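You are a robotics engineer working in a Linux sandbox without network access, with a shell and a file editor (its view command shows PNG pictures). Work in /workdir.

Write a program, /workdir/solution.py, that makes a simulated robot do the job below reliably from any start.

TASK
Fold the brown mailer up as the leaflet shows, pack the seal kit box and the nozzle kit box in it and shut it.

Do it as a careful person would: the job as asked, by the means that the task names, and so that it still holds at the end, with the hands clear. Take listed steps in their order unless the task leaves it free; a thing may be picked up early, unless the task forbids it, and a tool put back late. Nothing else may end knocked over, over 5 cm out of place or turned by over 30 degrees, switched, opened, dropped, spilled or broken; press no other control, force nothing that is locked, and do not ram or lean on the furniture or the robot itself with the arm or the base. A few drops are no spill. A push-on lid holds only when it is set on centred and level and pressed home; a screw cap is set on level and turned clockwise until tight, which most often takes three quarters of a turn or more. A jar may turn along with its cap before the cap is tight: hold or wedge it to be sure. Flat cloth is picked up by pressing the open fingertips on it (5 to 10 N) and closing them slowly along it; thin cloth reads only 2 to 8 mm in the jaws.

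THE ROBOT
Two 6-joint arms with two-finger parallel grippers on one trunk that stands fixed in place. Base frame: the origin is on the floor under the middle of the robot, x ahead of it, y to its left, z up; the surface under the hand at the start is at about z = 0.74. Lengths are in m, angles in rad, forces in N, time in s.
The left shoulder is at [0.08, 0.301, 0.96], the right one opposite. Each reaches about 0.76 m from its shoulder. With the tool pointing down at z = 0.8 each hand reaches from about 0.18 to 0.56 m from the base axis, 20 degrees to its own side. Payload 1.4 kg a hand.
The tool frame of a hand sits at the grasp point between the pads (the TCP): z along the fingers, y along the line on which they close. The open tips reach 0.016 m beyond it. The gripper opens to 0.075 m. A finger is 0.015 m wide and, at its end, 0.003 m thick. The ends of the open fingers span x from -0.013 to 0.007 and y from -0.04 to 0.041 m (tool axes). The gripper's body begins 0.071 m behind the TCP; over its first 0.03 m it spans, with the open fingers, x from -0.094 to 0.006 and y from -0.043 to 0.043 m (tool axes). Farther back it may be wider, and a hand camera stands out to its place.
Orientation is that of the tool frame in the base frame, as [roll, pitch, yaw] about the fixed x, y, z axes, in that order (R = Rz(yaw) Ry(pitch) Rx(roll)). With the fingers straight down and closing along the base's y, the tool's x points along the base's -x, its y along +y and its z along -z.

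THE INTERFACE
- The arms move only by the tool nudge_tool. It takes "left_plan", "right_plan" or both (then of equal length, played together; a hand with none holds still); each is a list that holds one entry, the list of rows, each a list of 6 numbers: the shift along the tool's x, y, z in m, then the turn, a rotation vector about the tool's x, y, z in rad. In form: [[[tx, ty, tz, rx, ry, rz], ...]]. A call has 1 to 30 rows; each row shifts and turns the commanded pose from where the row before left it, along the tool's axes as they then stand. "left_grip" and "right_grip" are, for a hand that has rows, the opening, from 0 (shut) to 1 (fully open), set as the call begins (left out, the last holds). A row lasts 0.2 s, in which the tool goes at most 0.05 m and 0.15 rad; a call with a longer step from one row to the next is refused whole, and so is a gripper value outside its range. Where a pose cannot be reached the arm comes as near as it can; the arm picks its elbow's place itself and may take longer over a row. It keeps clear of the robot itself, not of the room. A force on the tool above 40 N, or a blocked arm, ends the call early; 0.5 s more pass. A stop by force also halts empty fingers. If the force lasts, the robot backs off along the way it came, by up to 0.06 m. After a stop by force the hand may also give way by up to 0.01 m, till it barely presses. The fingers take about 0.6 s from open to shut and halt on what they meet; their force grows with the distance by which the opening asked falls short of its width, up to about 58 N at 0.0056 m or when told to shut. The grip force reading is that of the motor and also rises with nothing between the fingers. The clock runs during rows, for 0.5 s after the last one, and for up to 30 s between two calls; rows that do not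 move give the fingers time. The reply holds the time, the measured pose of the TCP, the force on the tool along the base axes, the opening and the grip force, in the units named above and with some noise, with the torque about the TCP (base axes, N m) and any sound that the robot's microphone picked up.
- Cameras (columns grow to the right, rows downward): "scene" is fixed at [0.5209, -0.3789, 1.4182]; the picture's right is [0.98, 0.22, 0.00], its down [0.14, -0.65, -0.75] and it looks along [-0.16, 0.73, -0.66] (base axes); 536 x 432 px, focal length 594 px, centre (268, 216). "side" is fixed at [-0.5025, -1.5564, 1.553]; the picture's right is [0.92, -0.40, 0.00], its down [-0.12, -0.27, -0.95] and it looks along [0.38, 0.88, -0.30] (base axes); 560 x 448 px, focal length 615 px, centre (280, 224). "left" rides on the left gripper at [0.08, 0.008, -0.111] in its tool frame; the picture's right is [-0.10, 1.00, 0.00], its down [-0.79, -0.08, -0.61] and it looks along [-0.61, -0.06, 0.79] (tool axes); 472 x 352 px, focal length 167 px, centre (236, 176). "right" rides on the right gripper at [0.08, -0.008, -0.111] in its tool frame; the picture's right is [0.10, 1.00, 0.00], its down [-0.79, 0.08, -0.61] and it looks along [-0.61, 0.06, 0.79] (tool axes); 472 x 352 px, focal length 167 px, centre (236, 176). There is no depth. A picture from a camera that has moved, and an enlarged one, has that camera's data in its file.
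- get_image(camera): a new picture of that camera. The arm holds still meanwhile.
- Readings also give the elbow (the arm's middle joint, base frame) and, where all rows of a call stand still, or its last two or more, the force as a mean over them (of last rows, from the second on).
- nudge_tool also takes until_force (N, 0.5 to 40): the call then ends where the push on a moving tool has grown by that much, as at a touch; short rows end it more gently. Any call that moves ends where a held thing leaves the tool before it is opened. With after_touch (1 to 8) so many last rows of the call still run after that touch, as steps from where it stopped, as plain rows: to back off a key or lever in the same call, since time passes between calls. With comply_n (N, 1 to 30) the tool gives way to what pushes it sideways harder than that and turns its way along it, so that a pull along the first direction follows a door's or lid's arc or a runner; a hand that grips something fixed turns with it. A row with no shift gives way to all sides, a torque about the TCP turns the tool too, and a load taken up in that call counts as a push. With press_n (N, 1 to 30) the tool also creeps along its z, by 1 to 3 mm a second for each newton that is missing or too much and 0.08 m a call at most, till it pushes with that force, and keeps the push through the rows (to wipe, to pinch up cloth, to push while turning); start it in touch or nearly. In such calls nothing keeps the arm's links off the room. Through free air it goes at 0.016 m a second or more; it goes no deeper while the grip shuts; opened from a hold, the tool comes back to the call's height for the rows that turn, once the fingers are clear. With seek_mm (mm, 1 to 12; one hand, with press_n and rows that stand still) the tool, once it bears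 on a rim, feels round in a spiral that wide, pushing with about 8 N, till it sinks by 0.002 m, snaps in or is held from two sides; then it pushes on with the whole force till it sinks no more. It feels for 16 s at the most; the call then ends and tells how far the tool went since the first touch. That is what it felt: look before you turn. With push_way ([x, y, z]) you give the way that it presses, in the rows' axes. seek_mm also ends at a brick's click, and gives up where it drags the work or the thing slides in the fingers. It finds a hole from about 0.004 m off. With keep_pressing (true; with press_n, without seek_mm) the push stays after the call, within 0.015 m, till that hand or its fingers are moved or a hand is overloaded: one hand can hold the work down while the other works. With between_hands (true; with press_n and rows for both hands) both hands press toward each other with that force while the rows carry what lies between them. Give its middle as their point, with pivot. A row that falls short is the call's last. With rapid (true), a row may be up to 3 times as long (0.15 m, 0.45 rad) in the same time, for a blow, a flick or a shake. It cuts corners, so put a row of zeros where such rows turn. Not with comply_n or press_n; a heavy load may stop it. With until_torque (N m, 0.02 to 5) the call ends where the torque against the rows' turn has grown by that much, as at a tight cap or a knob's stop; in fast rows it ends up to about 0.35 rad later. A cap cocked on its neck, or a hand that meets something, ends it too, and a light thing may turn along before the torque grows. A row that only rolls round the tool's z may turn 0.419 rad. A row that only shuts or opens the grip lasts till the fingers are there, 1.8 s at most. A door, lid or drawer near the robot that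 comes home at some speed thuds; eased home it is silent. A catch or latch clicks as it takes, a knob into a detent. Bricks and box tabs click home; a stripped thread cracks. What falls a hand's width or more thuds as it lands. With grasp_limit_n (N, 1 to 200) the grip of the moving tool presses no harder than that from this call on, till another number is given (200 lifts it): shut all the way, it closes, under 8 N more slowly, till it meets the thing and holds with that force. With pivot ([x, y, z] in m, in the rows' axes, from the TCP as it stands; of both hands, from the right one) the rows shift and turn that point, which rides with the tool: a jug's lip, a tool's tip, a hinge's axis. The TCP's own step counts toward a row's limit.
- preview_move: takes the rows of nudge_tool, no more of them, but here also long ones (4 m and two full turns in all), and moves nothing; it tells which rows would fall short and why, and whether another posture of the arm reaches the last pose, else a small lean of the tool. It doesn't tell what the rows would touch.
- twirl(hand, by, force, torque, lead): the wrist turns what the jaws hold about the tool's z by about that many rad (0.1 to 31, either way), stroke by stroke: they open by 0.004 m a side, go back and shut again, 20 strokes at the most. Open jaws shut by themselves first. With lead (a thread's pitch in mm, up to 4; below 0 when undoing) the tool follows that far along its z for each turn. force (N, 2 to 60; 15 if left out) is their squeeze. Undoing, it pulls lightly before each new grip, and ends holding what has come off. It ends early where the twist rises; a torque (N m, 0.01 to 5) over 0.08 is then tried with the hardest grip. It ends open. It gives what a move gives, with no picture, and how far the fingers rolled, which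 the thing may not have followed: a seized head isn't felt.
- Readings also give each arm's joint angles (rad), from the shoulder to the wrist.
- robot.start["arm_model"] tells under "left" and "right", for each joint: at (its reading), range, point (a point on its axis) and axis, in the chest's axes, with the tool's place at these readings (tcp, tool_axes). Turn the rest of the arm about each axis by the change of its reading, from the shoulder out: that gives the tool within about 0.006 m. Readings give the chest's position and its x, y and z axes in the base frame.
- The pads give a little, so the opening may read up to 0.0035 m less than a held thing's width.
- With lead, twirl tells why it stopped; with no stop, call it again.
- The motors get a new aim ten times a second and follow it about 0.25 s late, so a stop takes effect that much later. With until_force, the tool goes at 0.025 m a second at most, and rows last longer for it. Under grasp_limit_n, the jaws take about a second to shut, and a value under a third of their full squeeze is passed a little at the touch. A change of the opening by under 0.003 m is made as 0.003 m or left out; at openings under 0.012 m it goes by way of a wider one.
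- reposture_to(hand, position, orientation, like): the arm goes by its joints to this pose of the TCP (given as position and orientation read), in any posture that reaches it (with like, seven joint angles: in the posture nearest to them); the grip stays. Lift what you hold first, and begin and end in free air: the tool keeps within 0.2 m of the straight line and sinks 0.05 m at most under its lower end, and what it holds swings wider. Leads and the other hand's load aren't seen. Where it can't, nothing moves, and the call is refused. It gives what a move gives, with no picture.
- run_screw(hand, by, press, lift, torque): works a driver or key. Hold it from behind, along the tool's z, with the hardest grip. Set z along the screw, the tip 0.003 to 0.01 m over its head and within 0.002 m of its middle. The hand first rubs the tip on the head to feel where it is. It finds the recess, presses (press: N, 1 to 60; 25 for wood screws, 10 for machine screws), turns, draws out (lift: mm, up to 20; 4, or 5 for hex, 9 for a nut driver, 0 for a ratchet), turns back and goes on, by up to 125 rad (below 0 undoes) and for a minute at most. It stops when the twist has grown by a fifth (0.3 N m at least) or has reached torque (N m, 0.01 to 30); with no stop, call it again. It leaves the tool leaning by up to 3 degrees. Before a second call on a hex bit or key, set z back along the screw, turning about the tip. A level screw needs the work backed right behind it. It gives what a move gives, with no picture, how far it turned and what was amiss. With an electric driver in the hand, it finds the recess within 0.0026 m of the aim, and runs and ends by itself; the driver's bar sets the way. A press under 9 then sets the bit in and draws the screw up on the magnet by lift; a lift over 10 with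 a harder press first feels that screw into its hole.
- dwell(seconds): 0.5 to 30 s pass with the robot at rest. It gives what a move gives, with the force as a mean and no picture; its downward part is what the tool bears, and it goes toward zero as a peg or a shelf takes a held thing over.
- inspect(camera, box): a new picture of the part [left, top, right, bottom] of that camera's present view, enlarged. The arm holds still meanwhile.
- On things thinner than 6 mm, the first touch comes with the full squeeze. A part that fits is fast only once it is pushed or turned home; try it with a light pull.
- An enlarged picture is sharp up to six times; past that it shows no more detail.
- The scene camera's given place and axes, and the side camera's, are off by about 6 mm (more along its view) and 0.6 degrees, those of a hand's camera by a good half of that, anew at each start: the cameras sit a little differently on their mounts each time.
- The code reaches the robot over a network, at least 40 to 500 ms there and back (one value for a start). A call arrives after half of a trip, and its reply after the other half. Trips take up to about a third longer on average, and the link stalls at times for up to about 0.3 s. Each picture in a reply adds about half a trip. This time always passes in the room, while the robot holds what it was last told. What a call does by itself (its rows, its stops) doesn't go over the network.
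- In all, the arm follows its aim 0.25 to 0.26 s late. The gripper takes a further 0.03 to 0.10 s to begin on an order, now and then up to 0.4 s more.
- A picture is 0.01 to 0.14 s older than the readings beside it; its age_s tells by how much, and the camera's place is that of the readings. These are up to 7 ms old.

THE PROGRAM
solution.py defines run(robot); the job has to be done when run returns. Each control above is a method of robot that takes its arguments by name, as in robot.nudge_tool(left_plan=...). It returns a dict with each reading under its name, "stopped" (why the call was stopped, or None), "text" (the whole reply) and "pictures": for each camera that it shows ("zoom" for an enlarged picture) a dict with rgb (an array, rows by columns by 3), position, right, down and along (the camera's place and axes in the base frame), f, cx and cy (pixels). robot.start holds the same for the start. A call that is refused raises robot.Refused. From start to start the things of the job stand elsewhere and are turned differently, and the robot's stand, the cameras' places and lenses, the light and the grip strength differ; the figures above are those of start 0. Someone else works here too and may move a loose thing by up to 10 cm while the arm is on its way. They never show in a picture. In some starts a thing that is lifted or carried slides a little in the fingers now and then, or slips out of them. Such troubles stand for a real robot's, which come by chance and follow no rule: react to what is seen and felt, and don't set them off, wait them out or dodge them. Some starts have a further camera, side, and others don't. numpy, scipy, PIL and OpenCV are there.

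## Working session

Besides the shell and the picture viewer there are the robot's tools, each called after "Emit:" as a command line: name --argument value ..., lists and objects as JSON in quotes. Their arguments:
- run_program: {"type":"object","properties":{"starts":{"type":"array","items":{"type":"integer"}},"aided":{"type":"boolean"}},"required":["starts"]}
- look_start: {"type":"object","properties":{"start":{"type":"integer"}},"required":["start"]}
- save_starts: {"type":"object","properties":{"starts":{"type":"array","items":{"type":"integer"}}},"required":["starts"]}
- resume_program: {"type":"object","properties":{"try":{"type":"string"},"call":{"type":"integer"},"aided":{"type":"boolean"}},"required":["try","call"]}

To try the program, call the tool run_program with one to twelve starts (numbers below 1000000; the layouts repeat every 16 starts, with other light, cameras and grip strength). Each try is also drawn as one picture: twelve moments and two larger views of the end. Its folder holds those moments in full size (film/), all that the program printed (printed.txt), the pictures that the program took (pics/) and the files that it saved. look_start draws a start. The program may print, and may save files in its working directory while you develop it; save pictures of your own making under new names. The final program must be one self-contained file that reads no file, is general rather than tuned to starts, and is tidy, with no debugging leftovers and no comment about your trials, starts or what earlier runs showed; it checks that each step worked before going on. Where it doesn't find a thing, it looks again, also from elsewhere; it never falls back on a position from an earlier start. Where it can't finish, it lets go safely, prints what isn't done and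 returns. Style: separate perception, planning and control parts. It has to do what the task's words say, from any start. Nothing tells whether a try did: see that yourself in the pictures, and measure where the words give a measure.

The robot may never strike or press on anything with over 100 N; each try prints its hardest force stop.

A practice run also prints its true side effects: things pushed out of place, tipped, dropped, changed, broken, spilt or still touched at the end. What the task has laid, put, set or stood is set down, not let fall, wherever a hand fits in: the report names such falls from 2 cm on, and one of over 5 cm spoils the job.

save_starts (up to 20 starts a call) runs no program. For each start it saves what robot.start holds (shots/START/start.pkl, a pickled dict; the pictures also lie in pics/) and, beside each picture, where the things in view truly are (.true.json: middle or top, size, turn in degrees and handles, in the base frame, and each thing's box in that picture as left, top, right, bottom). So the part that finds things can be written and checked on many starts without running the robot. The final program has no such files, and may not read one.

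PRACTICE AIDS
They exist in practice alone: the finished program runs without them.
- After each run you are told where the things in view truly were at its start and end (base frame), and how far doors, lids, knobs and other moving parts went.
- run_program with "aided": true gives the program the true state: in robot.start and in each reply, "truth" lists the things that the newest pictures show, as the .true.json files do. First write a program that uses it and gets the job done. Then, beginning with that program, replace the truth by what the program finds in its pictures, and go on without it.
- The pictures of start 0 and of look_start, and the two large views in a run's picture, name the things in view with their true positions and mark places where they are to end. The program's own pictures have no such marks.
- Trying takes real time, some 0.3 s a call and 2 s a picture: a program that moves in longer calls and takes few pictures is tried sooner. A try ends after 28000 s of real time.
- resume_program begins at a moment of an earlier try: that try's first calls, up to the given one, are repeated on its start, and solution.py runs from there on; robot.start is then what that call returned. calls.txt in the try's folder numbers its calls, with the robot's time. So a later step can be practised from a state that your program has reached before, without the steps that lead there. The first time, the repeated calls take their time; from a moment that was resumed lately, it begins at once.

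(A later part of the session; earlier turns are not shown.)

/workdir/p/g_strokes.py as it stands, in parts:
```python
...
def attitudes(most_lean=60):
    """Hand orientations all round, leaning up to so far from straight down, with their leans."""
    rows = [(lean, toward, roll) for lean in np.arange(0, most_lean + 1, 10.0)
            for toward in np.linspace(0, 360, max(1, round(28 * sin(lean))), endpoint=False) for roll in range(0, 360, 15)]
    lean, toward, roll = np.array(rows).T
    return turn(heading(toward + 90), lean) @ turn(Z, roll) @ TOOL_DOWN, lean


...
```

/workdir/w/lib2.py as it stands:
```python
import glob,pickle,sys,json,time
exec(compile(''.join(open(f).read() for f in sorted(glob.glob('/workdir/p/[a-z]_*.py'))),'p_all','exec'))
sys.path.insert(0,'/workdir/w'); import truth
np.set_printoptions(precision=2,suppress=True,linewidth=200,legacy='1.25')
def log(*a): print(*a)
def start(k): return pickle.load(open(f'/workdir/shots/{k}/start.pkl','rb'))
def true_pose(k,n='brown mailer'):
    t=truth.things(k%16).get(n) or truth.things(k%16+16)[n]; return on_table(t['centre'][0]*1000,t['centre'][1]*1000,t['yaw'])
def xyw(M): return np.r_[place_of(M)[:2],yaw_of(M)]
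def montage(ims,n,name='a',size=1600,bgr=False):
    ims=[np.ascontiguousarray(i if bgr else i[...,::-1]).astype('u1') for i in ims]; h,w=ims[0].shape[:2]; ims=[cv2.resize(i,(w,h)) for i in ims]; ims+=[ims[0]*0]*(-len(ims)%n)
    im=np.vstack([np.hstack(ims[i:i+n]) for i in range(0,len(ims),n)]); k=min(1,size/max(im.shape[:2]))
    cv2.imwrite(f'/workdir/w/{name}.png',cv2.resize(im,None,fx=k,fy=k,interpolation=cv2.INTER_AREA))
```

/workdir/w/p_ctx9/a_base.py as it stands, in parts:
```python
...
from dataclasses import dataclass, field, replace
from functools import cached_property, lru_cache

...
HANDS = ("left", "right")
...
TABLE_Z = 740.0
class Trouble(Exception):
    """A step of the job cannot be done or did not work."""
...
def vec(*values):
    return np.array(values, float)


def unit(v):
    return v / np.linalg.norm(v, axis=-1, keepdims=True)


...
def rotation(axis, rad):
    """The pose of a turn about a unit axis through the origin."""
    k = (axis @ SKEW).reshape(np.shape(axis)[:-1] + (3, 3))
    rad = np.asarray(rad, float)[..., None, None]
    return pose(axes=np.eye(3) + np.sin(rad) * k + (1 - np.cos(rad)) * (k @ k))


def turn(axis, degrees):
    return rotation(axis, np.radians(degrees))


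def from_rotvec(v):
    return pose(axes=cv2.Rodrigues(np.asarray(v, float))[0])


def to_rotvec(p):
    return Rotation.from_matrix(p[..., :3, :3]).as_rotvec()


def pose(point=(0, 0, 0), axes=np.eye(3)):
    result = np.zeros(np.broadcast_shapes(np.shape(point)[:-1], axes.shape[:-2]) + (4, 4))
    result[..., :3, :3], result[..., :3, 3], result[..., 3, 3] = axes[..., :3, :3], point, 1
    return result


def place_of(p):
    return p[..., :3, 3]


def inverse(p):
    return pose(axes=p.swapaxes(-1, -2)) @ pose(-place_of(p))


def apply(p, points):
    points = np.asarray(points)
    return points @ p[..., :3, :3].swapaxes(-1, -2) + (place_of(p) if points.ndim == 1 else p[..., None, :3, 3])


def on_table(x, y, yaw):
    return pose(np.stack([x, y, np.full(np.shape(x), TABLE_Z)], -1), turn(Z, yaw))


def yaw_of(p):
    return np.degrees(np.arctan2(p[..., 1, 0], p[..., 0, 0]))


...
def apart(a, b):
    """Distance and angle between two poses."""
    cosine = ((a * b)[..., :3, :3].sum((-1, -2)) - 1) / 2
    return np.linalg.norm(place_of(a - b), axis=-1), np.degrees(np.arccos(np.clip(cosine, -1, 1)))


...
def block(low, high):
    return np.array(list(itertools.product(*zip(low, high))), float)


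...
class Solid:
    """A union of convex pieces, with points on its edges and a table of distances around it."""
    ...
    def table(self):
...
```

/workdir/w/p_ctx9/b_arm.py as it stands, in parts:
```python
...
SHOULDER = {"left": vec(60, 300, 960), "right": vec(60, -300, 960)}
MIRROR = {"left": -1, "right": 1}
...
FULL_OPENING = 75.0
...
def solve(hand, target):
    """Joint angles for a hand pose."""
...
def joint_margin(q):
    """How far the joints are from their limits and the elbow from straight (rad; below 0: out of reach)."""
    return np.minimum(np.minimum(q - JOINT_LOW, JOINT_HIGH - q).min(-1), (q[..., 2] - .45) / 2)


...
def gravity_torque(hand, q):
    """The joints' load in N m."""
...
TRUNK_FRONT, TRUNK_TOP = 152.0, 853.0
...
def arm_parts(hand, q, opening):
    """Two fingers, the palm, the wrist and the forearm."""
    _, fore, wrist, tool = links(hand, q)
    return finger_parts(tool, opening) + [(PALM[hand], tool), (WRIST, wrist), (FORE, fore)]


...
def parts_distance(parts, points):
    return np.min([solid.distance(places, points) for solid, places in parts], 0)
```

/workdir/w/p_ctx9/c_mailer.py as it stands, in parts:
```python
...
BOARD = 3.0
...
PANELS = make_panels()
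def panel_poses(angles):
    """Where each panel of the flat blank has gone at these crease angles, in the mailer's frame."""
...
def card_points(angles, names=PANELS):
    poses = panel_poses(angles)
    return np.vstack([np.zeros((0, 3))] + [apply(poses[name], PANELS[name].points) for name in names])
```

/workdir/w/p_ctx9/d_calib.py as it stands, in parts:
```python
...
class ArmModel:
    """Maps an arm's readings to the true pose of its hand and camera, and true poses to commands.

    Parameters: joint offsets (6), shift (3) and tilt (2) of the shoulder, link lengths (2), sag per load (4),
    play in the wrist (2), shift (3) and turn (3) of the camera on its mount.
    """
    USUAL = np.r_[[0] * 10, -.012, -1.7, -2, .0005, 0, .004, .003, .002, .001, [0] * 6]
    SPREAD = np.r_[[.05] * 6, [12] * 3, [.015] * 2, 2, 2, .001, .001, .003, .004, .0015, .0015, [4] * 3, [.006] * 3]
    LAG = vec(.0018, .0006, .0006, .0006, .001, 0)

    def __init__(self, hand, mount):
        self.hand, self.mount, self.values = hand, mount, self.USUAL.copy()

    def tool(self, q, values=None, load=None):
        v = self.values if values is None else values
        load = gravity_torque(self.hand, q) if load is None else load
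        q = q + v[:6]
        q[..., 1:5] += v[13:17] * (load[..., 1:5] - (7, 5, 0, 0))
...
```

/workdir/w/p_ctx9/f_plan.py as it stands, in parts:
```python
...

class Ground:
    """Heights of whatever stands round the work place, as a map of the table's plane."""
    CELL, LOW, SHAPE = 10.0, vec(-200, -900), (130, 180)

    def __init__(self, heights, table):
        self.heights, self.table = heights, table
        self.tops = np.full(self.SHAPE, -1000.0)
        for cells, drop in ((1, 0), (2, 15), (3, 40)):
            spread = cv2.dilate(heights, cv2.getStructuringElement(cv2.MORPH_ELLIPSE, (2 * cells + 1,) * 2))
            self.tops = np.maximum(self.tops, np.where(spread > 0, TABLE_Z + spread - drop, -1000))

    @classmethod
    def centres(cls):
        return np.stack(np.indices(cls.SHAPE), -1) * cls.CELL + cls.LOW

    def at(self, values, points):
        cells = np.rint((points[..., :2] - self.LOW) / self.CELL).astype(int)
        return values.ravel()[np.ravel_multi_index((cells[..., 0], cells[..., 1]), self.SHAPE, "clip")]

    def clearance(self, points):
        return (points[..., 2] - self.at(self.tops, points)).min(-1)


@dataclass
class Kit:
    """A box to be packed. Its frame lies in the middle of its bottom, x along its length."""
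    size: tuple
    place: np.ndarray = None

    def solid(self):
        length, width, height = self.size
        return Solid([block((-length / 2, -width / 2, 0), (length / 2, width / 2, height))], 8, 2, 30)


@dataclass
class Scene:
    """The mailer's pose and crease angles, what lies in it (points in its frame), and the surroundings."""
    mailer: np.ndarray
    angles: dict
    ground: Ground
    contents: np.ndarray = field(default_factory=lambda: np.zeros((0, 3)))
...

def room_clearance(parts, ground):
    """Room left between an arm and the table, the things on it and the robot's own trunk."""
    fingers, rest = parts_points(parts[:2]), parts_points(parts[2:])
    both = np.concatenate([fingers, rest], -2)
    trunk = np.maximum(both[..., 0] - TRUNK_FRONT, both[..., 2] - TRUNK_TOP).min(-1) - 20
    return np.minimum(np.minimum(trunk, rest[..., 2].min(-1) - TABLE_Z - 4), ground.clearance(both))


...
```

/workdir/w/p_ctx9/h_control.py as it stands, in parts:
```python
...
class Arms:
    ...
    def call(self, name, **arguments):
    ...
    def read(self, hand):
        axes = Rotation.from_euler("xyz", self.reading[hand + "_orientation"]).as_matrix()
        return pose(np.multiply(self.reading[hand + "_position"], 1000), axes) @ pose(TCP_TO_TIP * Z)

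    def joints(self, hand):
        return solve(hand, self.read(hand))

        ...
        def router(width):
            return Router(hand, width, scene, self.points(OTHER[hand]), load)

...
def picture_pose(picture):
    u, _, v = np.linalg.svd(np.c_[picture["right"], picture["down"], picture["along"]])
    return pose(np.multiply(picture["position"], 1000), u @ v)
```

View /workdir/w/a.png

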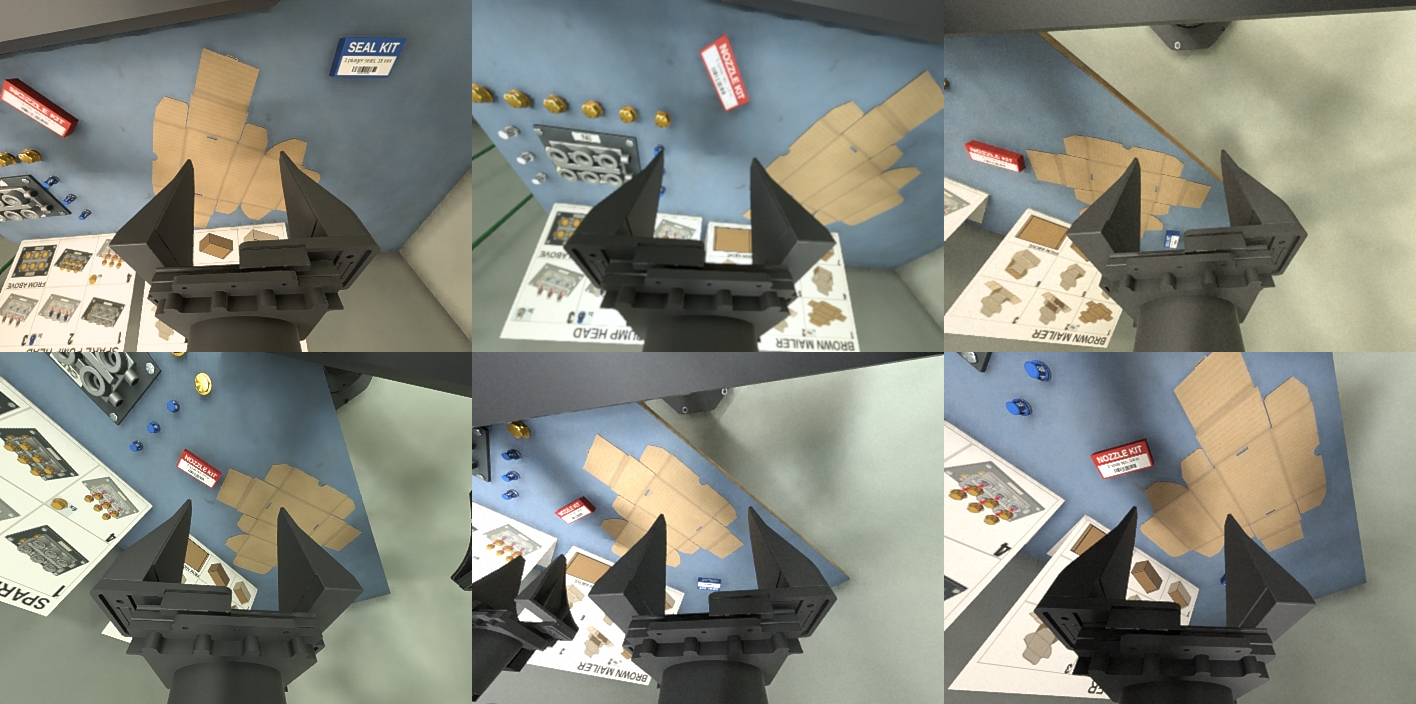

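```bash
cd /workdir && python3 - <<'E'
s=open('p/d_calib.py').read()
s=s.replace("""    LAG = vec(.0018, .0006, .0006, .0006, .001, 0)
""","")
s=s.replace("""        self.hand, self.mount, self.values = hand, mount, self.USUAL.copy()
""","""        self.hand, self.mount, self.values = hand, mount, self.USUAL.copy()
        self.sightings = []
""")
s=s.rstrip('\n')+'''

    def learn(self, q, camera):
        """Takes in where the camera truly was at these readings. Returns what is left of each error, in mm."""
        self.sightings.append((q, gravity_torque(self.hand, q), camera))
        q, load, cameras = map(np.array, zip(*self.sightings))

        def errors(steps):
            change = self.mount @ inverse(cameras) @ self.camera(q, self.USUAL + steps * self.SPREAD, load) @ inverse(self.mount)
            return np.c_[place_of(change), 200 * to_rotvec(change)]

        steps = least_squares(lambda steps: np.r_[errors(steps).ravel() / .7, steps], (self.values - self.USUAL) / self.SPREAD,
                              loss="soft_l1", f_scale=3).x
        self.values = self.USUAL + steps * self.SPREAD
        return np.linalg.norm(errors(steps), axis=1)


'''
open('p/d_calib.py','w').write(s)
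E
cat > p/e_see.py <<'E'
# ======================================================================================
# Perception: pictures
# ======================================================================================

class View:
    """A picture with the true pose of its camera and what its colours show."""
    CARD, TABLE = .37, -.31         # log(red / blue) in white light

    def __init__(self, picture, camera, spread=(0, 0)):
        self.camera, self.f, self.centre = camera, picture["f"], vec(picture["cx"], picture["cy"]) - .5
        self.spread = np.repeat(vec(*spread), 3)        # how far the camera's pose may be off, in mm and degrees
        red, green, blue = np.log(cv2.GaussianBlur(picture["rgb"].astype(np.float32), (0, 0), .7) + 8).transpose(2, 0, 1)
        casts, some = np.arange(-.1, .24, .01), (red - blue)[::4, ::4]
        votes = [sum(np.sqrt((np.abs(some - cast - tone) < .03).sum()) for tone in (self.CARD, self.TABLE)) for cast in casts]
        self.warmth, self.light = red - blue - np.float32(casts[np.argmax(votes)]), (red + green + blue) / 3
        self.tint = green - (red + blue) / 2
        self.card = (self.warmth > .19) & (self.warmth < .85) & (np.abs(self.tint - .07) < .13)
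        self.table = (np.abs(self.warmth - self.TABLE) < .13) & (np.abs(self.tint - .02) < .09)
        self.evidence = self.card.astype(np.float32) - self.table

    def pixels(self, points, camera=None):
        local = apply(inverse(self.camera if camera is None else camera), points)
        return self.centre + self.f * local[..., :2] / np.maximum(local[..., 2:], 1)

    @staticmethod
    def sample(image, pixels, outside=np.nan):
        return cv2.remap(image.astype(np.float32, copy=False), np.atleast_3d(pixels).astype(np.float32), None,
                         cv2.INTER_LINEAR, borderValue=outside)

    def from_above(self, image, cells, height=0.0):
        """The image laid out on a map of the plane at this height above the table."""
        points = np.concatenate([cells, np.full(cells.shape[:2] + (1,), TABLE_Z + height)], -1)
        return self.sample(image, self.pixels(points), 0)


def nudged(camera, change):
    return camera @ pose(change[:3], from_rotvec(np.radians(change[3:])))


# ======================================================================================
# Perception: the mailer
# ======================================================================================

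def blank_map(cell, yaw=0.0, reach=300):
    """The flat blank as a map round its middle; each cell holds the number of its panel, counted from 1."""
    cells = np.zeros((2 * round(reach / cell) + 1,) * 2, np.uint8)
    for number, panel in enumerate(PANELS.values(), 1):
        corners = (panel.outline @ turn(Z, yaw)[:2, :2].T)[:, ::-1] / cell + len(cells) // 2
        cv2.fillPoly(cells, [np.rint(corners * 16).astype(np.int32)], number, shift=4)
    return cells


def find_blank(views, cell=5):
    """The pose of the flat blank that best explains these pictures, and how much of it they bear out."""
    cells = np.stack(np.meshgrid(np.arange(-150, 1000, cell), np.arange(-900, 950, cell), indexing="ij"), -1)
    evidence = np.array([view.from_above(view.evidence, cells) for view in views])
    evidence = evidence.sum(0) / np.maximum(np.abs(evidence).sum(0), 1)
    found = []
    for yaw in range(-180, 180, 3):
        inside = (blank_map(cell, yaw) > 0).astype(np.float32)
        pattern = 1.6 * inside - .6 * cv2.dilate(inside, np.ones((9, 9)))
        scores = cv2.matchTemplate(evidence, pattern, cv2.TM_CCORR) / np.abs(pattern).sum()
        best = np.add(np.unravel_index(scores.argmax(), scores.shape), len(pattern) // 2)
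        found.append((scores.max(), *cells[tuple(best)], yaw))
    score, *place = max(found)
    return on_table(*vec(*place)), score


class Rims:
    """Points along the outlines of the flat blank's panels, with the way out of the panel at each."""

    def __init__(self, step):
        rows = []
        for number, panel in enumerate(PANELS.values()):
            for a, b in zip(panel.outline, np.roll(panel.outline, -1, 0)):
                count = int(np.linalg.norm(b - a) / step)
                rows += [(number, *(a + (b - a) * (k + .5) / count), BOARD / 2, *unit(b - a)[::-1] * (1, -1), 0) for k in range(count)]
        rows = np.array(rows)
        self.owner, self.points, self.outward = rows[:, 0].astype(int), rows[:, 1:4], rows[:, 4:]

    def placed(self, poses, which=slice(None), lift=0.0):
        mine = poses[self.owner[which]]
        return np.einsum("nij,nj->ni", mine[:, :3, :3], self.points[which] + np.multiply.outer(lift, Z)) + place_of(mine)

    def contours(self, poses, eye):
        """Those seen from here against something else: their numbers, the face that the contour lies on (as a lift),
        the way across the contour, and whether there is card behind it."""
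        points, axes = self.placed(poses), poses[self.owner, :3, :3]
        outward, normal = np.einsum("nij,nj->ni", axes, self.outward), axes[..., 2]
        across = unit(np.cross(np.cross(normal, outward), points - eye))
        across *= np.where((across * outward).sum(1) < 0, -1, 1)[:, None]
        lift = np.sign((across * normal).sum(1)) * BOARD / 2
        before, behind = np.split(gap_to_card(poses, eye, np.vstack([points - outward, points + lift[:, None] * normal + 2.5 * across])), 2)
        which = np.flatnonzero((before > -4) & (behind > 8))
        return which, lift[which], across[which], np.isfinite(behind[which])


BLANK, RIMS = blank_map(1), Rims(5)
OUTLINES = np.array([np.c_[np.pad(panel.outline, ((0, 12 - len(panel.outline)), (0, 0)), "edge"), np.full(12, BOARD / 2)]
                     for panel in PANELS.values()])


def gap_to_card(poses, eye, points):
    """How far beyond each point the line of sight first meets the card (below 0: in front of it)."""
    back = inverse(poses).astype(np.float32)
    start, way = apply(back, eye.astype(np.float32))[:, None], unit(points - eye).astype(np.float32) @ back[:, :3, :3].swapaxes(1, 2)
    length = (BOARD / 2 - start[..., 2]) / (way[..., 2] + np.float32(1e-7))
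    cells = (np.clip(start[..., k] + length * way[..., k] + len(BLANK) / 2, 0, len(BLANK) - 1).astype(np.int32) for k in (0, 1))
    hit = BLANK[tuple(cells)] == np.arange(1, len(poses) + 1)[:, None]
    return np.where(hit, length, np.inf).min(0) - np.linalg.norm(points - eye, axis=1)


CREASES = list(PANELS)[1:]


class CardFit:
    """Fits the mailer to pictures. The values are x, y, yaw, the crease angles, and six for the error of each camera."""
    SHAPE = 3 + len(CREASES)

    def __init__(self, views, mailer, angles, place_spread=(0, 0), angle_spreads=None):
        self.views = views
        self.expected = np.r_[place_of(mailer)[:2], yaw_of(mailer), [angles.get(name, 0) for name in CREASES], np.zeros(6 * len(views))]
        self.spreads = np.r_[np.repeat(place_spread, (2, 1)), [(angle_spreads or {}).get(name, 0) for name in CREASES],
                             np.ravel([view.spread for view in views])]
        self.values = self.expected.copy()

    @property
    def mailer(self):
        return on_table(*self.values[:3])

    @property
    def angles(self):
        return dict(zip(CREASES, self.values[3:]))

    @staticmethod
    def poses(values):
        return on_table(*values[:3]) @ np.array(list(panel_poses(dict(zip(CREASES, values[3:]))).values()))

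    def cameras(self, values):
        return [nudged(view.camera, change) for view, change in zip(self.views, values[self.SHAPE:].reshape(-1, 6))]

    def overlap(self, values):
        """The area of the mailer's outline that shows as card, less that which shows as table (mm^2 a picture)."""
        poses, total = self.poses(values), 0
        for view, camera in zip(self.views, self.cameras(values)):
            mask = np.zeros(view.card.shape, np.uint8)
            for corners in np.rint(np.clip(view.pixels(apply(poses, OUTLINES), camera), -2e3, 2e3) * 16).astype(np.int32):
                cv2.fillPoly(mask, [corners], 1, shift=4)
            total += cv2.mean(view.evidence, mask)[0] * cv2.countNonZero(mask) * (apply(inverse(camera), place_of(poses[0]))[2] / view.f) ** 2
        return total / len(self.views)

    def scan(self, index, candidates, score):
        trials = np.tile(self.values, (len(candidates), 1))
        trials[:, index] = candidates
        self.values = max(trials, key=score)

    def edges(self, view, camera, poses, reach):
        """Looks across each contour for its edge in the picture, up to `reach` pixels to either side."""
        which, lift, across, on_card = RIMS.contours(poses, place_of(camera))
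        points = RIMS.placed(poses, which, lift)
        pixels = view.pixels(points, camera)
        normals = view.pixels(points + across, camera) - pixels
        scale, normals = np.linalg.norm(normals, axis=1), unit(normals)
        offsets = np.arange(-reach - 2.5, reach + 2.6, .5)
        lines = pixels[:, None] + offsets[:, None] * normals[:, None]
        warmth, light, card = (view.sample(image, lines) for image in (view.warmth, view.light, view.card))
        step = np.nan_to_num(np.where(on_card[:, None], 2 * np.abs(light[:, :-4] - light[:, 4:]), warmth[:, :-4] - warmth[:, 4:]))
        proper = (card[:, :-10] > .5) & np.where(on_card[:, None], card[:, 10:] > .5, card[:, 10:] < .5)
        strength = np.where(proper, step[:, 3:-3], 0)
        best = (np.minimum(strength, .3) + .3 * strength) * np.exp(-.5 * (offsets[5:-5] / reach) ** 2)
        near = best.argmax(1)[:, None] + np.arange(1, 6)
        weights = np.maximum(np.take_along_axis(step, near, 1), 1e-4) ** 2
        shift = (weights * offsets[near + 2]).sum(1) / weights.sum(1)
        found = np.take_along_axis(strength, near[:, :1] - 1, 1)[:, 0] > .13
        return Edges(which, lift, normals, pixels + shift[:, None] * normals, scale, on_card, found, np.abs(view.sample(view.evidence, pixels[:, None] - 3 * normals[:, None], 0))[:, 0] > .5)

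    def misses(self, values, all_edges):
        poses = self.poses(values)
        return np.concatenate([((view.pixels(RIMS.placed(poses, edges.which, edges.lift), camera) - edges.pixels) * edges.normals).sum(1)
                               for view, camera, edges in zip(self.views, self.cameras(values), all_edges)])

    def refine(self, reaches):
        """Draws the contours onto the edges, looking less far for them each time."""
        free = np.flatnonzero(self.spreads)
        for reach in reaches:
            poses = self.poses(self.values)
            all_edges = [self.edges(view, camera, poses, reach) for view, camera in zip(self.views, self.cameras(self.values))]
            scale, on_card, found, shown = (np.concatenate([getattr(edges, name) for edges in all_edges]) for name in ("scale", "on_card", "found", "shown"))
            misses = self.misses(self.values, all_edges)
            slopes = np.array([self.misses(self.values + .02 * step, all_edges) - misses for step in np.eye(len(self.values))[free]]).T / .02
            change, noise = np.zeros(len(free)), np.hypot(.5, np.where(on_card, 1.5, .4) * scale)
            for _ in range(5):
                weights = found / (noise ** 2 + (misses + slopes @ change) ** 2 / max(1, reach / 5) ** 2) / 4
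                information = (slopes.T * weights) @ slopes + np.diag(self.spreads[free] ** -2)
                change = -np.linalg.solve(information, (slopes.T * weights) @ misses + (self.values - self.expected)[free] / self.spreads[free] ** 2)
            self.values[free] += change
        self.doubts = np.zeros_like(self.values)
        self.doubts[free] = np.sqrt(np.diag(np.linalg.inv(information)))
        met = found & (np.abs(misses + slopes @ change) < 3 * noise)
        self.count, self.agreement = (met & ~on_card).sum(), (met & ~on_card).sum() / max(((shown | met) & ~on_card).sum(), 1)
        self.all_edges, self.met = all_edges, met
        return self


@dataclass
class Edges:
    which: np.ndarray
    lift: np.ndarray
    normals: np.ndarray
    pixels: np.ndarray
    scale: np.ndarray
    on_card: np.ndarray
    found: np.ndarray
    shown: np.ndarray


def locate_camera(view, blank):
    """The true pose of a camera that sees the flat blank, or None."""
    fit = CardFit([view], blank, {})
    for span in (2, .6):
        for index in range(fit.SHAPE + 3, fit.SHAPE + 6):
            fit.scan(index, fit.values[index] + fit.spreads[index] * np.linspace(-span, span, 13), fit.overlap)
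    fit.refine((16, 12, 8, 6, 4, 3, 3))
    locate_camera.fit = fit
    return fit.cameras(fit.values)[0] if fit.count > 90 and fit.agreement > .75 else None


E
cat > w/t11.py <<'E'
exec(open('/workdir/w/lib2.py').read())
for k in range(32):
    s=start(k); M=true_pose(k); t=time.time()
    V={c:View(s['pictures'][c],picture_pose(s['pictures'][c]),(8,1) if c=='scene' else (15,4)) for c in('scene','left','right')}
    B,sc=find_blank([V['scene']]); out=f'{k} blank {xyw(B)-xyw(M)} {sc:.2f} {time.time()-t:.1f}s'; t=time.time()
    for c,v in V.items():
        C=locate_camera(v,M); f=locate_camera.fit
        out+=f' | {c[0]} {"OK" if C is not None else "--"} n{f.count} {f.agreement:.2f} {np.round(apart(f.cameras(f.values)[0],v.camera),1)}'
    print(out,f'{time.time()-t:.1f}s')
E
python3 w/t11.py
```

```text
0 blank [ 4. 11. -2.] 0.90 0.2s | s OK n287 1.00 [6.1 0.3] | l OK n275 0.98 [3.3 1.5] | r OK n248 0.99 [8.2 2.9] 0.1s
1 blank [-12.   2.   2.] 0.86 0.2s | s OK n277 0.98 [4.7 0.9] | l OK n173 0.97 [3.5 0.6] | r OK n263 0.98 [7.  3.3] 0.1s
2 blank [ 5.  2. -1.] 0.73 0.2s | s OK n193 0.96 [1.6 0.5] | l OK n216 0.90 [5.8 2.8] | r OK n225 0.99 [24.  6.] 0.1s
3 blank [ 7. -9.  1.] 0.91 0.2s | s OK n298 0.98 [10.6  1. ] | l OK n171 0.96 [5.2 1.4] | r OK n264 0.98 [6.  2.5] 0.1s
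4 blank [13. -5. -1.] 0.89 0.2s | s OK n299 0.97 [4.2 0.8] | l OK n278 1.00 [5.4 1.3] | r -- n81 0.96 [6.5 2.2] 0.1s
5 blank [-1. -6.  0.] 0.93 0.2s | s OK n301 0.98 [6.4 0.5] | l -- n14 0.18 [ 6.7 15.7] | r OK n277 0.98 [8.2 2. ] 0.1s
6 blank [20. 12. -1.] 0.90 0.2s | s OK n285 0.98 [3.6 1. ] | l OK n251 0.98 [19.3  4.7] | r OK n251 0.99 [10.1  3.3] 0.1s
7 blank [-12.   7.  -1.] 0.78 0.2s | s OK n246 0.98 [2.5 0.7] | l OK n175 0.97 [12.5  3.7] | r OK n260 0.96 [2.  2.1] 0.1s
8 blank [ 3. -4. -1.] 0.78 0.2s | s OK n230 0.98 [5.8 0.3] | l OK n259 0.97 [12.1  4.4] | r OK n275 0.99 [12.   3.6] 0.1s
9 blank [-14.   8.   0.] 0.93 0.2s | s OK n302 1.00 [14.9  0.8] | l OK n191 0.98 [3.3 1.6] | r OK n272 1.00 [13.3  3.6] 0.1s
10 blank [ -9. -12.   0.] 0.94 0.2s | s OK n302 0.99 [7.7 0.6] | l OK n208 0.93 [11.7  3.3] | r OK n256 0.95 [5.8 2.7] 0.1s
11 blank [  6. -10.  -1.] 0.91 0.2s | s OK n303 0.99 [7.9 0.4] | l OK n128 0.96 [18.5  4.6] | r OK n265 0.97 [3.4 2.7] 0.1s
12 blank [-5.  9.  0.] 0.91 0.2s | s OK n295 0.96 [10.   0.7] | l OK n124 0.96 [4.4 2.2] | r OK n237 0.98 [11.6  3.7] 0.1s
13 blank [ 9. -7.  1.] 0.90 0.2s | s OK n301 0.98 [8.5 0.2] | l OK n147 0.97 [8.8 4.1] | r OK n263 0.97 [5.4 2.7] 0.1s
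14 blank [-9.  0.  2.] 0.84 0.2s | s OK n249 0.98 [0.6 0.9] | l OK n141 0.97 [8.5 2.1] | r OK n231 0.95 [6.4 2.6] 0.1s
15 blank [9. 2. 1.] 0.93 0.2s | s OK n303 1.00 [6.7 0.4] | l OK n241 0.97 [11.5  5.8] | r OK n203 0.96 [15.9  6. ] 0.1s
16 blank [-6. 21.  1.] 0.76 0.2s | s OK n235 0.97 [6.7 1. ] | l OK n245 0.99 [7.6 1.6] | r OK n205 0.94 [11.3  2.5] 0.1s
17 blank [-2. 17. -1.] 0.88 0.2s | s OK n271 0.95 [9.4 1. ] | l -- n33 0.32 [15.2 10.8] | r OK n263 0.98 [11.8  3.7] 0.1s
18 blank [10. -3. -1.] 0.80 0.2s | s OK n226 0.96 [3.4 0.4] | l OK n183 0.97 [7.8 2.5] | r OK n224 0.98 [30.8  5.8] 0.1s
19 blank [-8. 11.  1.] 0.87 0.2s | s OK n271 0.99 [1.3 1. ] | l OK n177 0.98 [5.2 1.7] | r OK n244 0.96 [2.2 2.6] 0.1s
20 blank [ 8. 10. -1.] 0.91 0.2s | s OK n301 0.97 [7.6 0.6] | l OK n231 0.98 [8.4 2. ] | r -- n80 0.96 [5.5 2.1] 0.1s
21 blank [ 4. -1.  0.] 0.92 0.2s | s OK n302 1.00 [4.2 0.7] | l OK n148 0.96 [3.8 2.4] | r OK n199 0.98 [8.4 1.7] 0.1s
22 blank [ 0.  2. -1.] 0.93 0.2s | s OK n305 0.98 [13.2  0.3] | l OK n247 0.98 [17.2  4.9] | r OK n258 0.99 [5.4 3.2] 0.1s
23 blank [-22.  -3.  -1.] 0.93 0.2s | s OK n301 0.99 [4.  1.1] | l OK n192 0.95 [11.1  3.9] | r OK n255 0.96 [6.7 2.2] 0.1s
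24 blank [ -2. -19.  -1.] 0.93 0.2s | s OK n303 0.99 [16.6  0.9] | l OK n184 0.95 [8.3 4.2] | r OK n273 0.97 [7.3 3.8] 0.1s
25 blank [-29.   3.   0.] 0.80 0.2s | s OK n244 0.98 [2.9 1.5] | l OK n221 0.97 [6.3 1.7] | r OK n274 1.00 [12.5  4. ] 0.1s
26 blank [-4. -7.  0.] 0.90 0.2s | s OK n272 0.99 [8.8 0.6] | l OK n267 0.99 [8.7 2.1] | r OK n277 0.98 [12.1  2.7] 0.1s
27 blank [-4. -5. -1.] 0.88 0.2s | s OK n270 0.98 [12.1  0.4] | l OK n190 0.93 [15.1  4.3] | r OK n282 0.99 [2.1 2.2] 0.1s
28 blank [ 0. -1.  0.] 0.91 0.2s | s OK n302 0.98 [6.7 0.8] | l OK n118 0.98 [8.2 1.8] | r OK n260 0.96 [11.5  4. ] 0.1s
29 blank [  4. -12.   1.] 0.84 0.2s | s OK n252 0.98 [5.2 0.3] | l OK n248 0.97 [15.6  5.5] | r OK n259 0.97 [2.9 2.9] 0.1s
30 blank [ 1. 10. -1.] 0.83 0.2s | s OK n243 0.98 [4.  0.7] | l OK n149 0.98 [6.3 2.3] | r OK n242 0.99 [8.  2.9] 0.1s
31 blank [-16.  -8.   1.] 0.92 0.2s | s OK n300 0.97 [2.9 0.9] | l OK n259 0.95 [8.5 5.7] | r OK n252 0.99 [9.8 6.1] 0.1s
```

```bash
cd /workdir && python3 - <<'E'
import pickle,numpy as np
np.set_printoptions(precision=3,suppress=True,linewidth=200)
S=pickle.load(open('w/models.pkl','rb'))
for k,v in S.items(): print(k,v[0][:6],v[0][6:9]*1000,v[0][9:11],v[0][11:13]*1000,v[0][13:19]*1000,v[0][19:22]*1000,v[0][22:]*1000)
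E
python3 - <<'E'
import re
s=open('/workdir/p/d_calib.py').read()
a=s.index("    def learn(")
s=s[:a]+'''    def fit(self):
        """Fits the parameters to the sightings: pairs of joint readings and the camera's true pose."""
        q, cameras = map(np.array, zip(*self.sightings))
        load = np.array([gravity_torque(self.hand, joints) for joints in q])

        def misses(steps):
            change = self.mount @ inverse(cameras) @ self.camera(q, self.USUAL + steps * self.SPREAD, load) @ inverse(self.mount)
            return np.r_[np.c_[place_of(change), 200 * to_rotvec(change)].ravel() / .7, steps]

        result = least_squares(misses, (self.values - self.USUAL) / self.SPREAD, loss="soft_l1", f_scale=3)
        self.values = self.USUAL + result.x * self.SPREAD
        return np.linalg.norm(.7 * result.fun[:6 * len(q)].reshape(-1, 6), axis=1)


def frame_error(models):
    """The shift and turn on the table that bring the fitted shoulders back to their known places."""
    left, right = (SHOULDER[hand] + models[hand].values[6:9] * (1, 1, 0) for hand in HANDS)
    middle = (SHOULDER["left"] + SHOULDER["right"]) / 2
    return pose(middle) @ rotation(Z, np.arctan2(*(left - right)[:2])) @ pose(-(left + right) / 2)


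'''
open('/workdir/p/d_calib.py','w').write(s)

s=open('/workdir/p/e_see.py').read()
s=s.replace('''        self.evidence = self.card.astype(np.float32) - self.table
''','''        self.white = (np.abs(self.warmth) < .18) & (self.light > np.median(self.light[self.table | self.card]) + .2)
        self.evidence = self.card.astype(np.float32) - self.table
''')
s=s.replace('''        return self.sample(image, self.pixels(points), 0)

''','''        return self.sample(image, self.pixels(points), 0)

    def covered(self, image, solids, camera):
        """The image summed over the outline of convex solids, given by their corners, in mm^2."""
        mask = np.zeros(image.shape, np.uint8)
        for corners in np.rint(np.clip(self.pixels(solids, camera), -2e3, 2e3) * 16).astype(np.int32):
            cv2.fillConvexPoly(mask, cv2.convexHull(corners), 1, shift=4)
        return cv2.mean(image, mask)[0] * cv2.countNonZero(mask) * (apply(inverse(camera), solids[0].mean(0))[2] / self.f) ** 2


def map_cells(cell, low=(-200, -900), high=(1100, 900)):
    """The middles of the cells of a map of the table's plane."""
    return np.stack(np.meshgrid(*(np.arange(a + cell / 2, b, cell) for a, b in zip(low, high)), indexing="ij"), -1)


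def match_outline(evidence, cells, outline_at, yaws):
    """The pose at which an outline holds the most evidence and has the least round it, and its score (1 at best)."""
    found = []
    for yaw in yaws:
        inside = (outline_at(yaw) > 0).astype(np.float32)
        pattern = 1.6 * inside - .6 * cv2.dilate(inside, np.ones((9, 9)))
        scores = cv2.matchTemplate(evidence, pattern, cv2.TM_CCORR) / np.abs(pattern).sum()
        found.append((scores.max(), *cells[tuple(np.add(np.unravel_index(scores.argmax(), scores.shape), len(pattern) // 2))], yaw))
    score, *place = max(found)
    return on_table(*vec(*place)), score


def draw_map(outlines, cell, yaw, reach):
    """Outlines as a map round their origin; each cell holds the number of its outline, counted from 1."""
    cells = np.zeros((2 * round(reach / cell) + 1,) * 2, np.uint8)
    for number, outline in enumerate(outlines, 1):
        corners = (outline @ turn(Z, yaw)[:2, :2].T)[:, ::-1] / cell + len(cells) // 2
        cv2.fillPoly(cells, [np.rint(corners * 16).astype(np.int32)], number, shift=4)
    return cells

''')
a=s.index("def blank_map("); b=s.index("class Rims:")
s=s[:a]+'''def blank_map(cell, yaw=0.0):
    return draw_map([panel.outline for panel in PANELS.values()], cell, yaw, 300)


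def find_blank(views):
    """The pose of the flat blank that best explains these pictures, and how well they bear it out."""
    cells = map_cells(5)
    evidence = np.array([view.from_above(view.evidence, cells) for view in views])
    return match_outline(evidence.sum(0) / np.maximum(np.abs(evidence).sum(0), 1), cells, partial(blank_map, 5), range(-180, 180, 3))


'''+s[b:]
a=s.index("        poses, total = self.poses(values), 0"); b=s.index("    def scan(")
s=s[:a]+'''        solids = apply(self.poses(values), OUTLINES)
        return np.mean([view.covered(view.evidence, solids, camera) for view, camera in zip(self.views, self.cameras(values))])

'''+s[b:]
s+='''# ======================================================================================
# Perception: the kit boxes and whatever else is on the table
# ======================================================================================

@dataclass
class Kit:
    """A box to be packed. Its frame lies in the middle of its bottom, x along its length."""
    name: str
    size: tuple
    colour: callable        # tells which pixels of a view have the box's colour
    place: np.ndarray = None

    @property
    def corners(self):
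        length, width, height = self.size
        return block((-length / 2, -width / 2, 0), (length / 2, width / 2, height))

    @cached_property
    def solid(self):
        return Solid([self.corners], 8, 2, 30)

    def evidence(self, view):
        own = self.colour(view)
        label = view.white & (cv2.dilate(own.astype(np.uint8), np.ones((3, 3)), iterations=1 + int(view.f / 40)) > 0)
        solid = cv2.morphologyEx((own | label).astype(np.uint8), cv2.MORPH_CLOSE, np.ones((3, 3))) > 0
        return np.where(solid, 1, -np.abs(view.evidence) - .1).astype(np.float32)


def kit_boxes():
    return [Kit("seal kit box", (85, 48, 20), lambda view: (view.warmth < -.5) & (view.light > 3)),
            Kit("nozzle kit box", (95, 42, 20), lambda view: view.tint < -.14)]


def find_kit(kit, views):
    """The pose of a kit box that lies flat somewhere, and how well the pictures bear it out."""
    cells, outline = map_cells(2.5), cv2.convexHull(kit.corners[:, :2].astype(np.float32))[:, 0]
    evidence = np.array([view.from_above(kit.evidence(view), cells, kit.size[2]) for view in views])
    evidence = evidence.sum(0) / np.maximum(np.abs(evidence).sum(0), 1)
    return match_outline(evidence, cells, partial(draw_map, [outline], 2.5, reach=70), range(0, 180, 10))


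def fit_kit(kit, views, place):
    """The pose nearby at which the box's outline best covers its colours, and the share of it that does."""
    images = [kit.evidence(view) for view in views]

    def overlap(place, images=images):
        return sum(view.covered(image, apply(place, kit.corners)[None], view.camera) for view, image in zip(views, images))

    for step in (8, 4, 2, 1, .5):
        moves = [np.eye(4)] + [move for k in (-2, -1, 1, 2) for move in (pose(k * step * X), pose(k * step * Y), turn(Z, k * step))]
        for _ in range(4):
            place = max((place @ move for move in moves), key=overlap)
    return place, overlap(place) / max(overlap(place, [np.abs(image) for image in images]), .5 * overlap(place, [image * 0 + 1 for image in images]), 1)


def bare_table(views, cell):
    """A map of the places where at least two pictures show the bare table."""
    cells = map_cells(cell / 4)
    bare = sum(view.from_above(view.table, cells) for view in views) > 1.8
    return cv2.resize(bare.astype(np.float32), None, fx=.25, fy=.25, interpolation=cv2.INTER_AREA) > .75


'''
open('/workdir/p/e_see.py','w').write(s)
s=open('/workdir/p/a_base.py').read()
s=s.replace("from functools import cached_property, lru_cache","from functools import cached_property, lru_cache, partial")
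open('/workdir/p/a_base.py','w').write(s)

s=open('/workdir/p/f_plan.py').read()
a=s.index("class Ground:"); b=s.index("def room_clearance(")
s=s[:a]+'''class Ground:
    """A map of the table's plane: where the table is, and how high whatever stands round the work place may be."""
    CELL = 10
    CELLS = map_cells(CELL)

    def __init__(self, heights, table):
        self.heights, self.table = heights, table
        self.tops = np.full(heights.shape, -1000.0)
        for cells, drop in ((1, 0), (2, 15), (3, 40)):
            spread = cv2.dilate(heights, cv2.getStructuringElement(cv2.MORPH_ELLIPSE, (2 * cells + 1,) * 2))
            self.tops = np.maximum(self.tops, np.where(spread > 0, TABLE_Z + spread - drop, -1000))

    @classmethod
    def within(cls, points, margin=0.0):
        """The cells within the hull of these points."""
        sides = ConvexHull(points[:, :2]).equations
        return (cls.CELLS @ sides[:, :2].T + sides[:, 2] <= margin).all(-1)

    @classmethod
    def around(cls, bare):
        """Only the bare table and the gap between it and the robot are free. The broader a thing, the higher it may be."""
        regions, _ = ndimage.label(bare)
        bare = regions == np.bincount(regions[bare]).argmax()
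        table = cls.within(cls.CELLS[bare], -cls.CELL)
        gap = cls.within(np.vstack([cls.CELLS[bare], block((-200, -560), (TRUNK_FRONT + 60, 560))])) & ~table
        gap &= ndimage.binary_propagation(cls.CELLS[..., 0] < TRUNK_FRONT, mask=gap & ~bare) | bare
        depth = ndimage.distance_transform_edt(~(bare | gap)) * cls.CELL
        return cls(np.where(depth > 0, np.clip(3.5 * (depth - cls.CELL), 30, 290), 0), table | bare)

    def with_kits(self, kits):
        heights = self.heights.copy()
        for kit in kits:
            corners = apply(kit.place, kit.corners)
            heights = np.maximum(heights, self.within(corners) * (corners[:, 2].max() - TABLE_Z))
        return Ground(heights, self.table)

    def at(self, values, points):
        cells = np.rint((points[..., :2] - self.CELLS[0, 0]) / self.CELL).astype(int)
        return values.ravel()[np.ravel_multi_index((cells[..., 0], cells[..., 1]), values.shape, "clip")]

    def clearance(self, points):
        return (points[..., 2] - self.at(self.tops, points)).min(-1)


@dataclass
class Scene:
    """The mailer's pose and crease angles, what lies in it (points in its frame), and the surroundings."""
    mailer: np.ndarray
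    angles: dict
    ground: Ground
    contents: np.ndarray = field(default_factory=lambda: np.zeros((0, 3)))

    def points(self):
        return apply(self.mailer, np.vstack([card_points(self.angles), self.contents]))


'''+s[b:]
s=s.rstrip('\n')+'''


# ======================================================================================
# Planning: where to look from
# ======================================================================================

def in_sight(cameras, points):
    """The share of these points that a hand's camera sees past its own fingers."""
    local = apply(inverse(cameras), points)
    across, down = np.moveaxis(local[..., :2] / np.maximum(local[..., 2:], 1), -1, 0)
    return ((np.abs(across) < 1.3) & (down > -1) & (down < np.where(np.abs(across) > .95, .6, -.14))).mean(-1)


def free_poses(hand, low, high, most_lean, count):
    """Hand poses of all sorts within a box that the arm reaches easily."""
    random, (axes, _) = np.random.default_rng(0), attitudes(most_lean)
    tools = pose(random.uniform(low, high, (count, 3)), random.choice(axes, count))
    return tools[joint_margin(solve(hand, tools)) > .16]


def survey_poses(hand, mount, router, blank, count):
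    """Poses, as unlike each other as can be, from which a hand's camera sees much of the flat blank."""
    outline = apply(blank, OUTLINES[1:].reshape(-1, 3)[::3])
    middle = (outline.mean(0) * 2 + (380, 0, TABLE_Z)) / 3
    tools = free_poses(hand, middle + (-190, -230, 75), middle + (170, 230, 190), 50, 12000)
    tools = tools[np.argsort(-in_sight(tools @ mount, outline) + np.linalg.norm(place_of(tools) - middle, axis=1) / 1500)[:len(tools) // 5]]
    tools = tools[router.clearance(solve(hand, tools)) > 28]
    if len(tools) < count:
        raise Trouble(f"the {hand} hand cannot look at the blank")
    q, chosen = solve(hand, tools) * (2.5, 1.5, 1.2, 1.2, 1.2, .7), [0]
    while len(chosen) < count:
        chosen.append(np.linalg.norm(q[:, None] - q[chosen], axis=-1).min(1).argmax())
    return tools[sorted(chosen, key=lambda number: q[number, 5])]


def lookout(hand, mount, router, target, watcher):
    """A pose at its own side from which a hand's camera sees these points without hiding them from the watcher."""
    side, middle = -MIRROR[hand], (target.min(0) + target.max(0)) / 2
    tools = free_poses(hand, middle + (-260, side * 380 - 170, 90), middle + (100, side * 380 + 170, 220), 40, 8000)
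    eyes = place_of(tools @ mount) - middle
    cost = (6 * (1 - in_sight(tools @ mount, target[::len(target) // 30 + 1])) + ((np.linalg.norm(eyes, axis=1) - 460) / 120) ** 2 +
            ((np.degrees(np.arcsin(unit(eyes)[:, 2])) - 36) / 14) ** 2 + 2 * (1 + tools[:, 2, 2]) + (solve(hand, tools)[:, 5] / 2) ** 2)
    tools, cost = tools[np.argsort(cost)[:250]], np.sort(cost)[:250]
    q, target = solve(hand, tools), target[::len(target) // 60 + 1]
    sight_lines = np.linspace(target, target + 520 * unit(watcher - target), 14).reshape(-1, 3)
    cost += np.where(router.clearance(q) > 24, 0, np.inf) + 4 * (parts_distance(arm_parts(hand, q, FULL_OPENING), sight_lines) < 12)
    if not np.isfinite(cost).any():
        raise Trouble(f"the {hand} arm has no place to wait")
    return tools[cost.argmin()]


'''
open('/workdir/p/f_plan.py','w').write(s)

s=open('/workdir/p/h_control.py').read()
s=s.rstrip('\n')+'''


class Eyes:
    """Takes pictures, and knows where the cameras truly are."""

    def __init__(self, arms):
        self.arms, self.lenses = arms, arms.robot.start["pictures"]
        self.scene_camera = picture_pose(self.lenses["scene"])

    def camera(self, name):
        return self.arms.models[name].camera(self.arms.joints(name)) if name in HANDS else self.scene_camera

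    def view(self, name, points=None, spread=None):
        """A camera's picture, enlarged round these points if they fill little of it."""
        lens, box = self.lenses[name], None
        if points is not None:
            size, local = vec(*lens["rgb"].shape[1::-1]), apply(inverse(self.camera(name)), points)
            pixels = np.clip((lens["cx"], lens["cy"]) + lens["f"] * local[:, :2] / np.maximum(local[:, 2:], 1), 0, size)
            half = size * max((np.ptp(pixels, axis=0) / size).max() / 2 + 30 * lens["f"] / np.abs(local[:, 2]).mean() / size[1], .09)
            if half[0] < .42 * size[0]:
                middle = np.clip((pixels.min(0) + pixels.max(0)) / 2, half, size - half)
                box = np.rint(np.r_[middle - half, middle + half]).astype(int).tolist()
        if box:
            picture = self.arms.call("inspect", camera=name, box=box)["pictures"]["zoom"]
        else:
            picture = self.arms.call("get_image", camera=name)["pictures"][name]
        return View(picture, self.camera(name), spread or ((1, .2) if name in HANDS else (.3, .02)))


'''
open('/workdir/p/h_control.py','w').write(s)
E
```

```text
(9, 'left') [-0.007 -0.003  0.006 -0.014 -0.02   0.007] [-1.567 -1.601 -0.892] [ 0.005 -0.005] [-1.2   -1.919] [ 0.731 -0.027  3.163  5.268  2.614  1.803] [-1.336  1.427 -1.085] [ 4.678 -2.314 -2.453]
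(9, 'right') [ 0.004  0.012 -0.005 -0.052  0.017 -0.004] [-11.904   2.977  -0.499] [-0.003 -0.018] [-1.826 -2.284] [ 0.766 -0.552  6.288  3.315  2.334  1.191] [ 3.368  2.71  -4.021] [ 1.675 -1.784 -2.493]
(8, 'left') [ 0.003 -0.006  0.01  -0.052  0.036 -0.047] [-8.832 -9.218  1.301] [ 0.001 -0.003] [-1.978 -1.738] [ 0.735 -0.812  6.147  6.985  1.23   2.244] [ 2.965  0.679 -1.213] [2.071 1.998 2.226]
(8, 'right') [ 0.01   0.012  0.009 -0.052  0.009  0.042] [-6.448 -1.449  0.145] [-0.005 -0.023] [-1.505 -2.071] [ 0.77  -0.766  4.247  3.543  2.139  1.131] [-1.492  3.725 -3.589] [-0.197  1.342  0.522]
(12, 'left') [ 0.002  0.011  0.011  0.021 -0.021  0.001] [10.538  2.753 -1.413] [-0.001 -0.021] [-1.611 -0.855] [ 1.061 -0.052  7.433  8.403  2.002  2.587] [ 3.947  4.807 -2.998] [ 2.212 -1.189 -2.557]
(12, 'right') [0.012 0.006 0.007 0.029 0.063 0.012] [ 9.489  8.187 -2.511] [-0.002 -0.011] [-1.627 -2.336] [ 0.741 -0.207  3.671  3.076  2.775  1.466] [-2.154  2.085 -3.115] [0.681 5.544 3.818]
```

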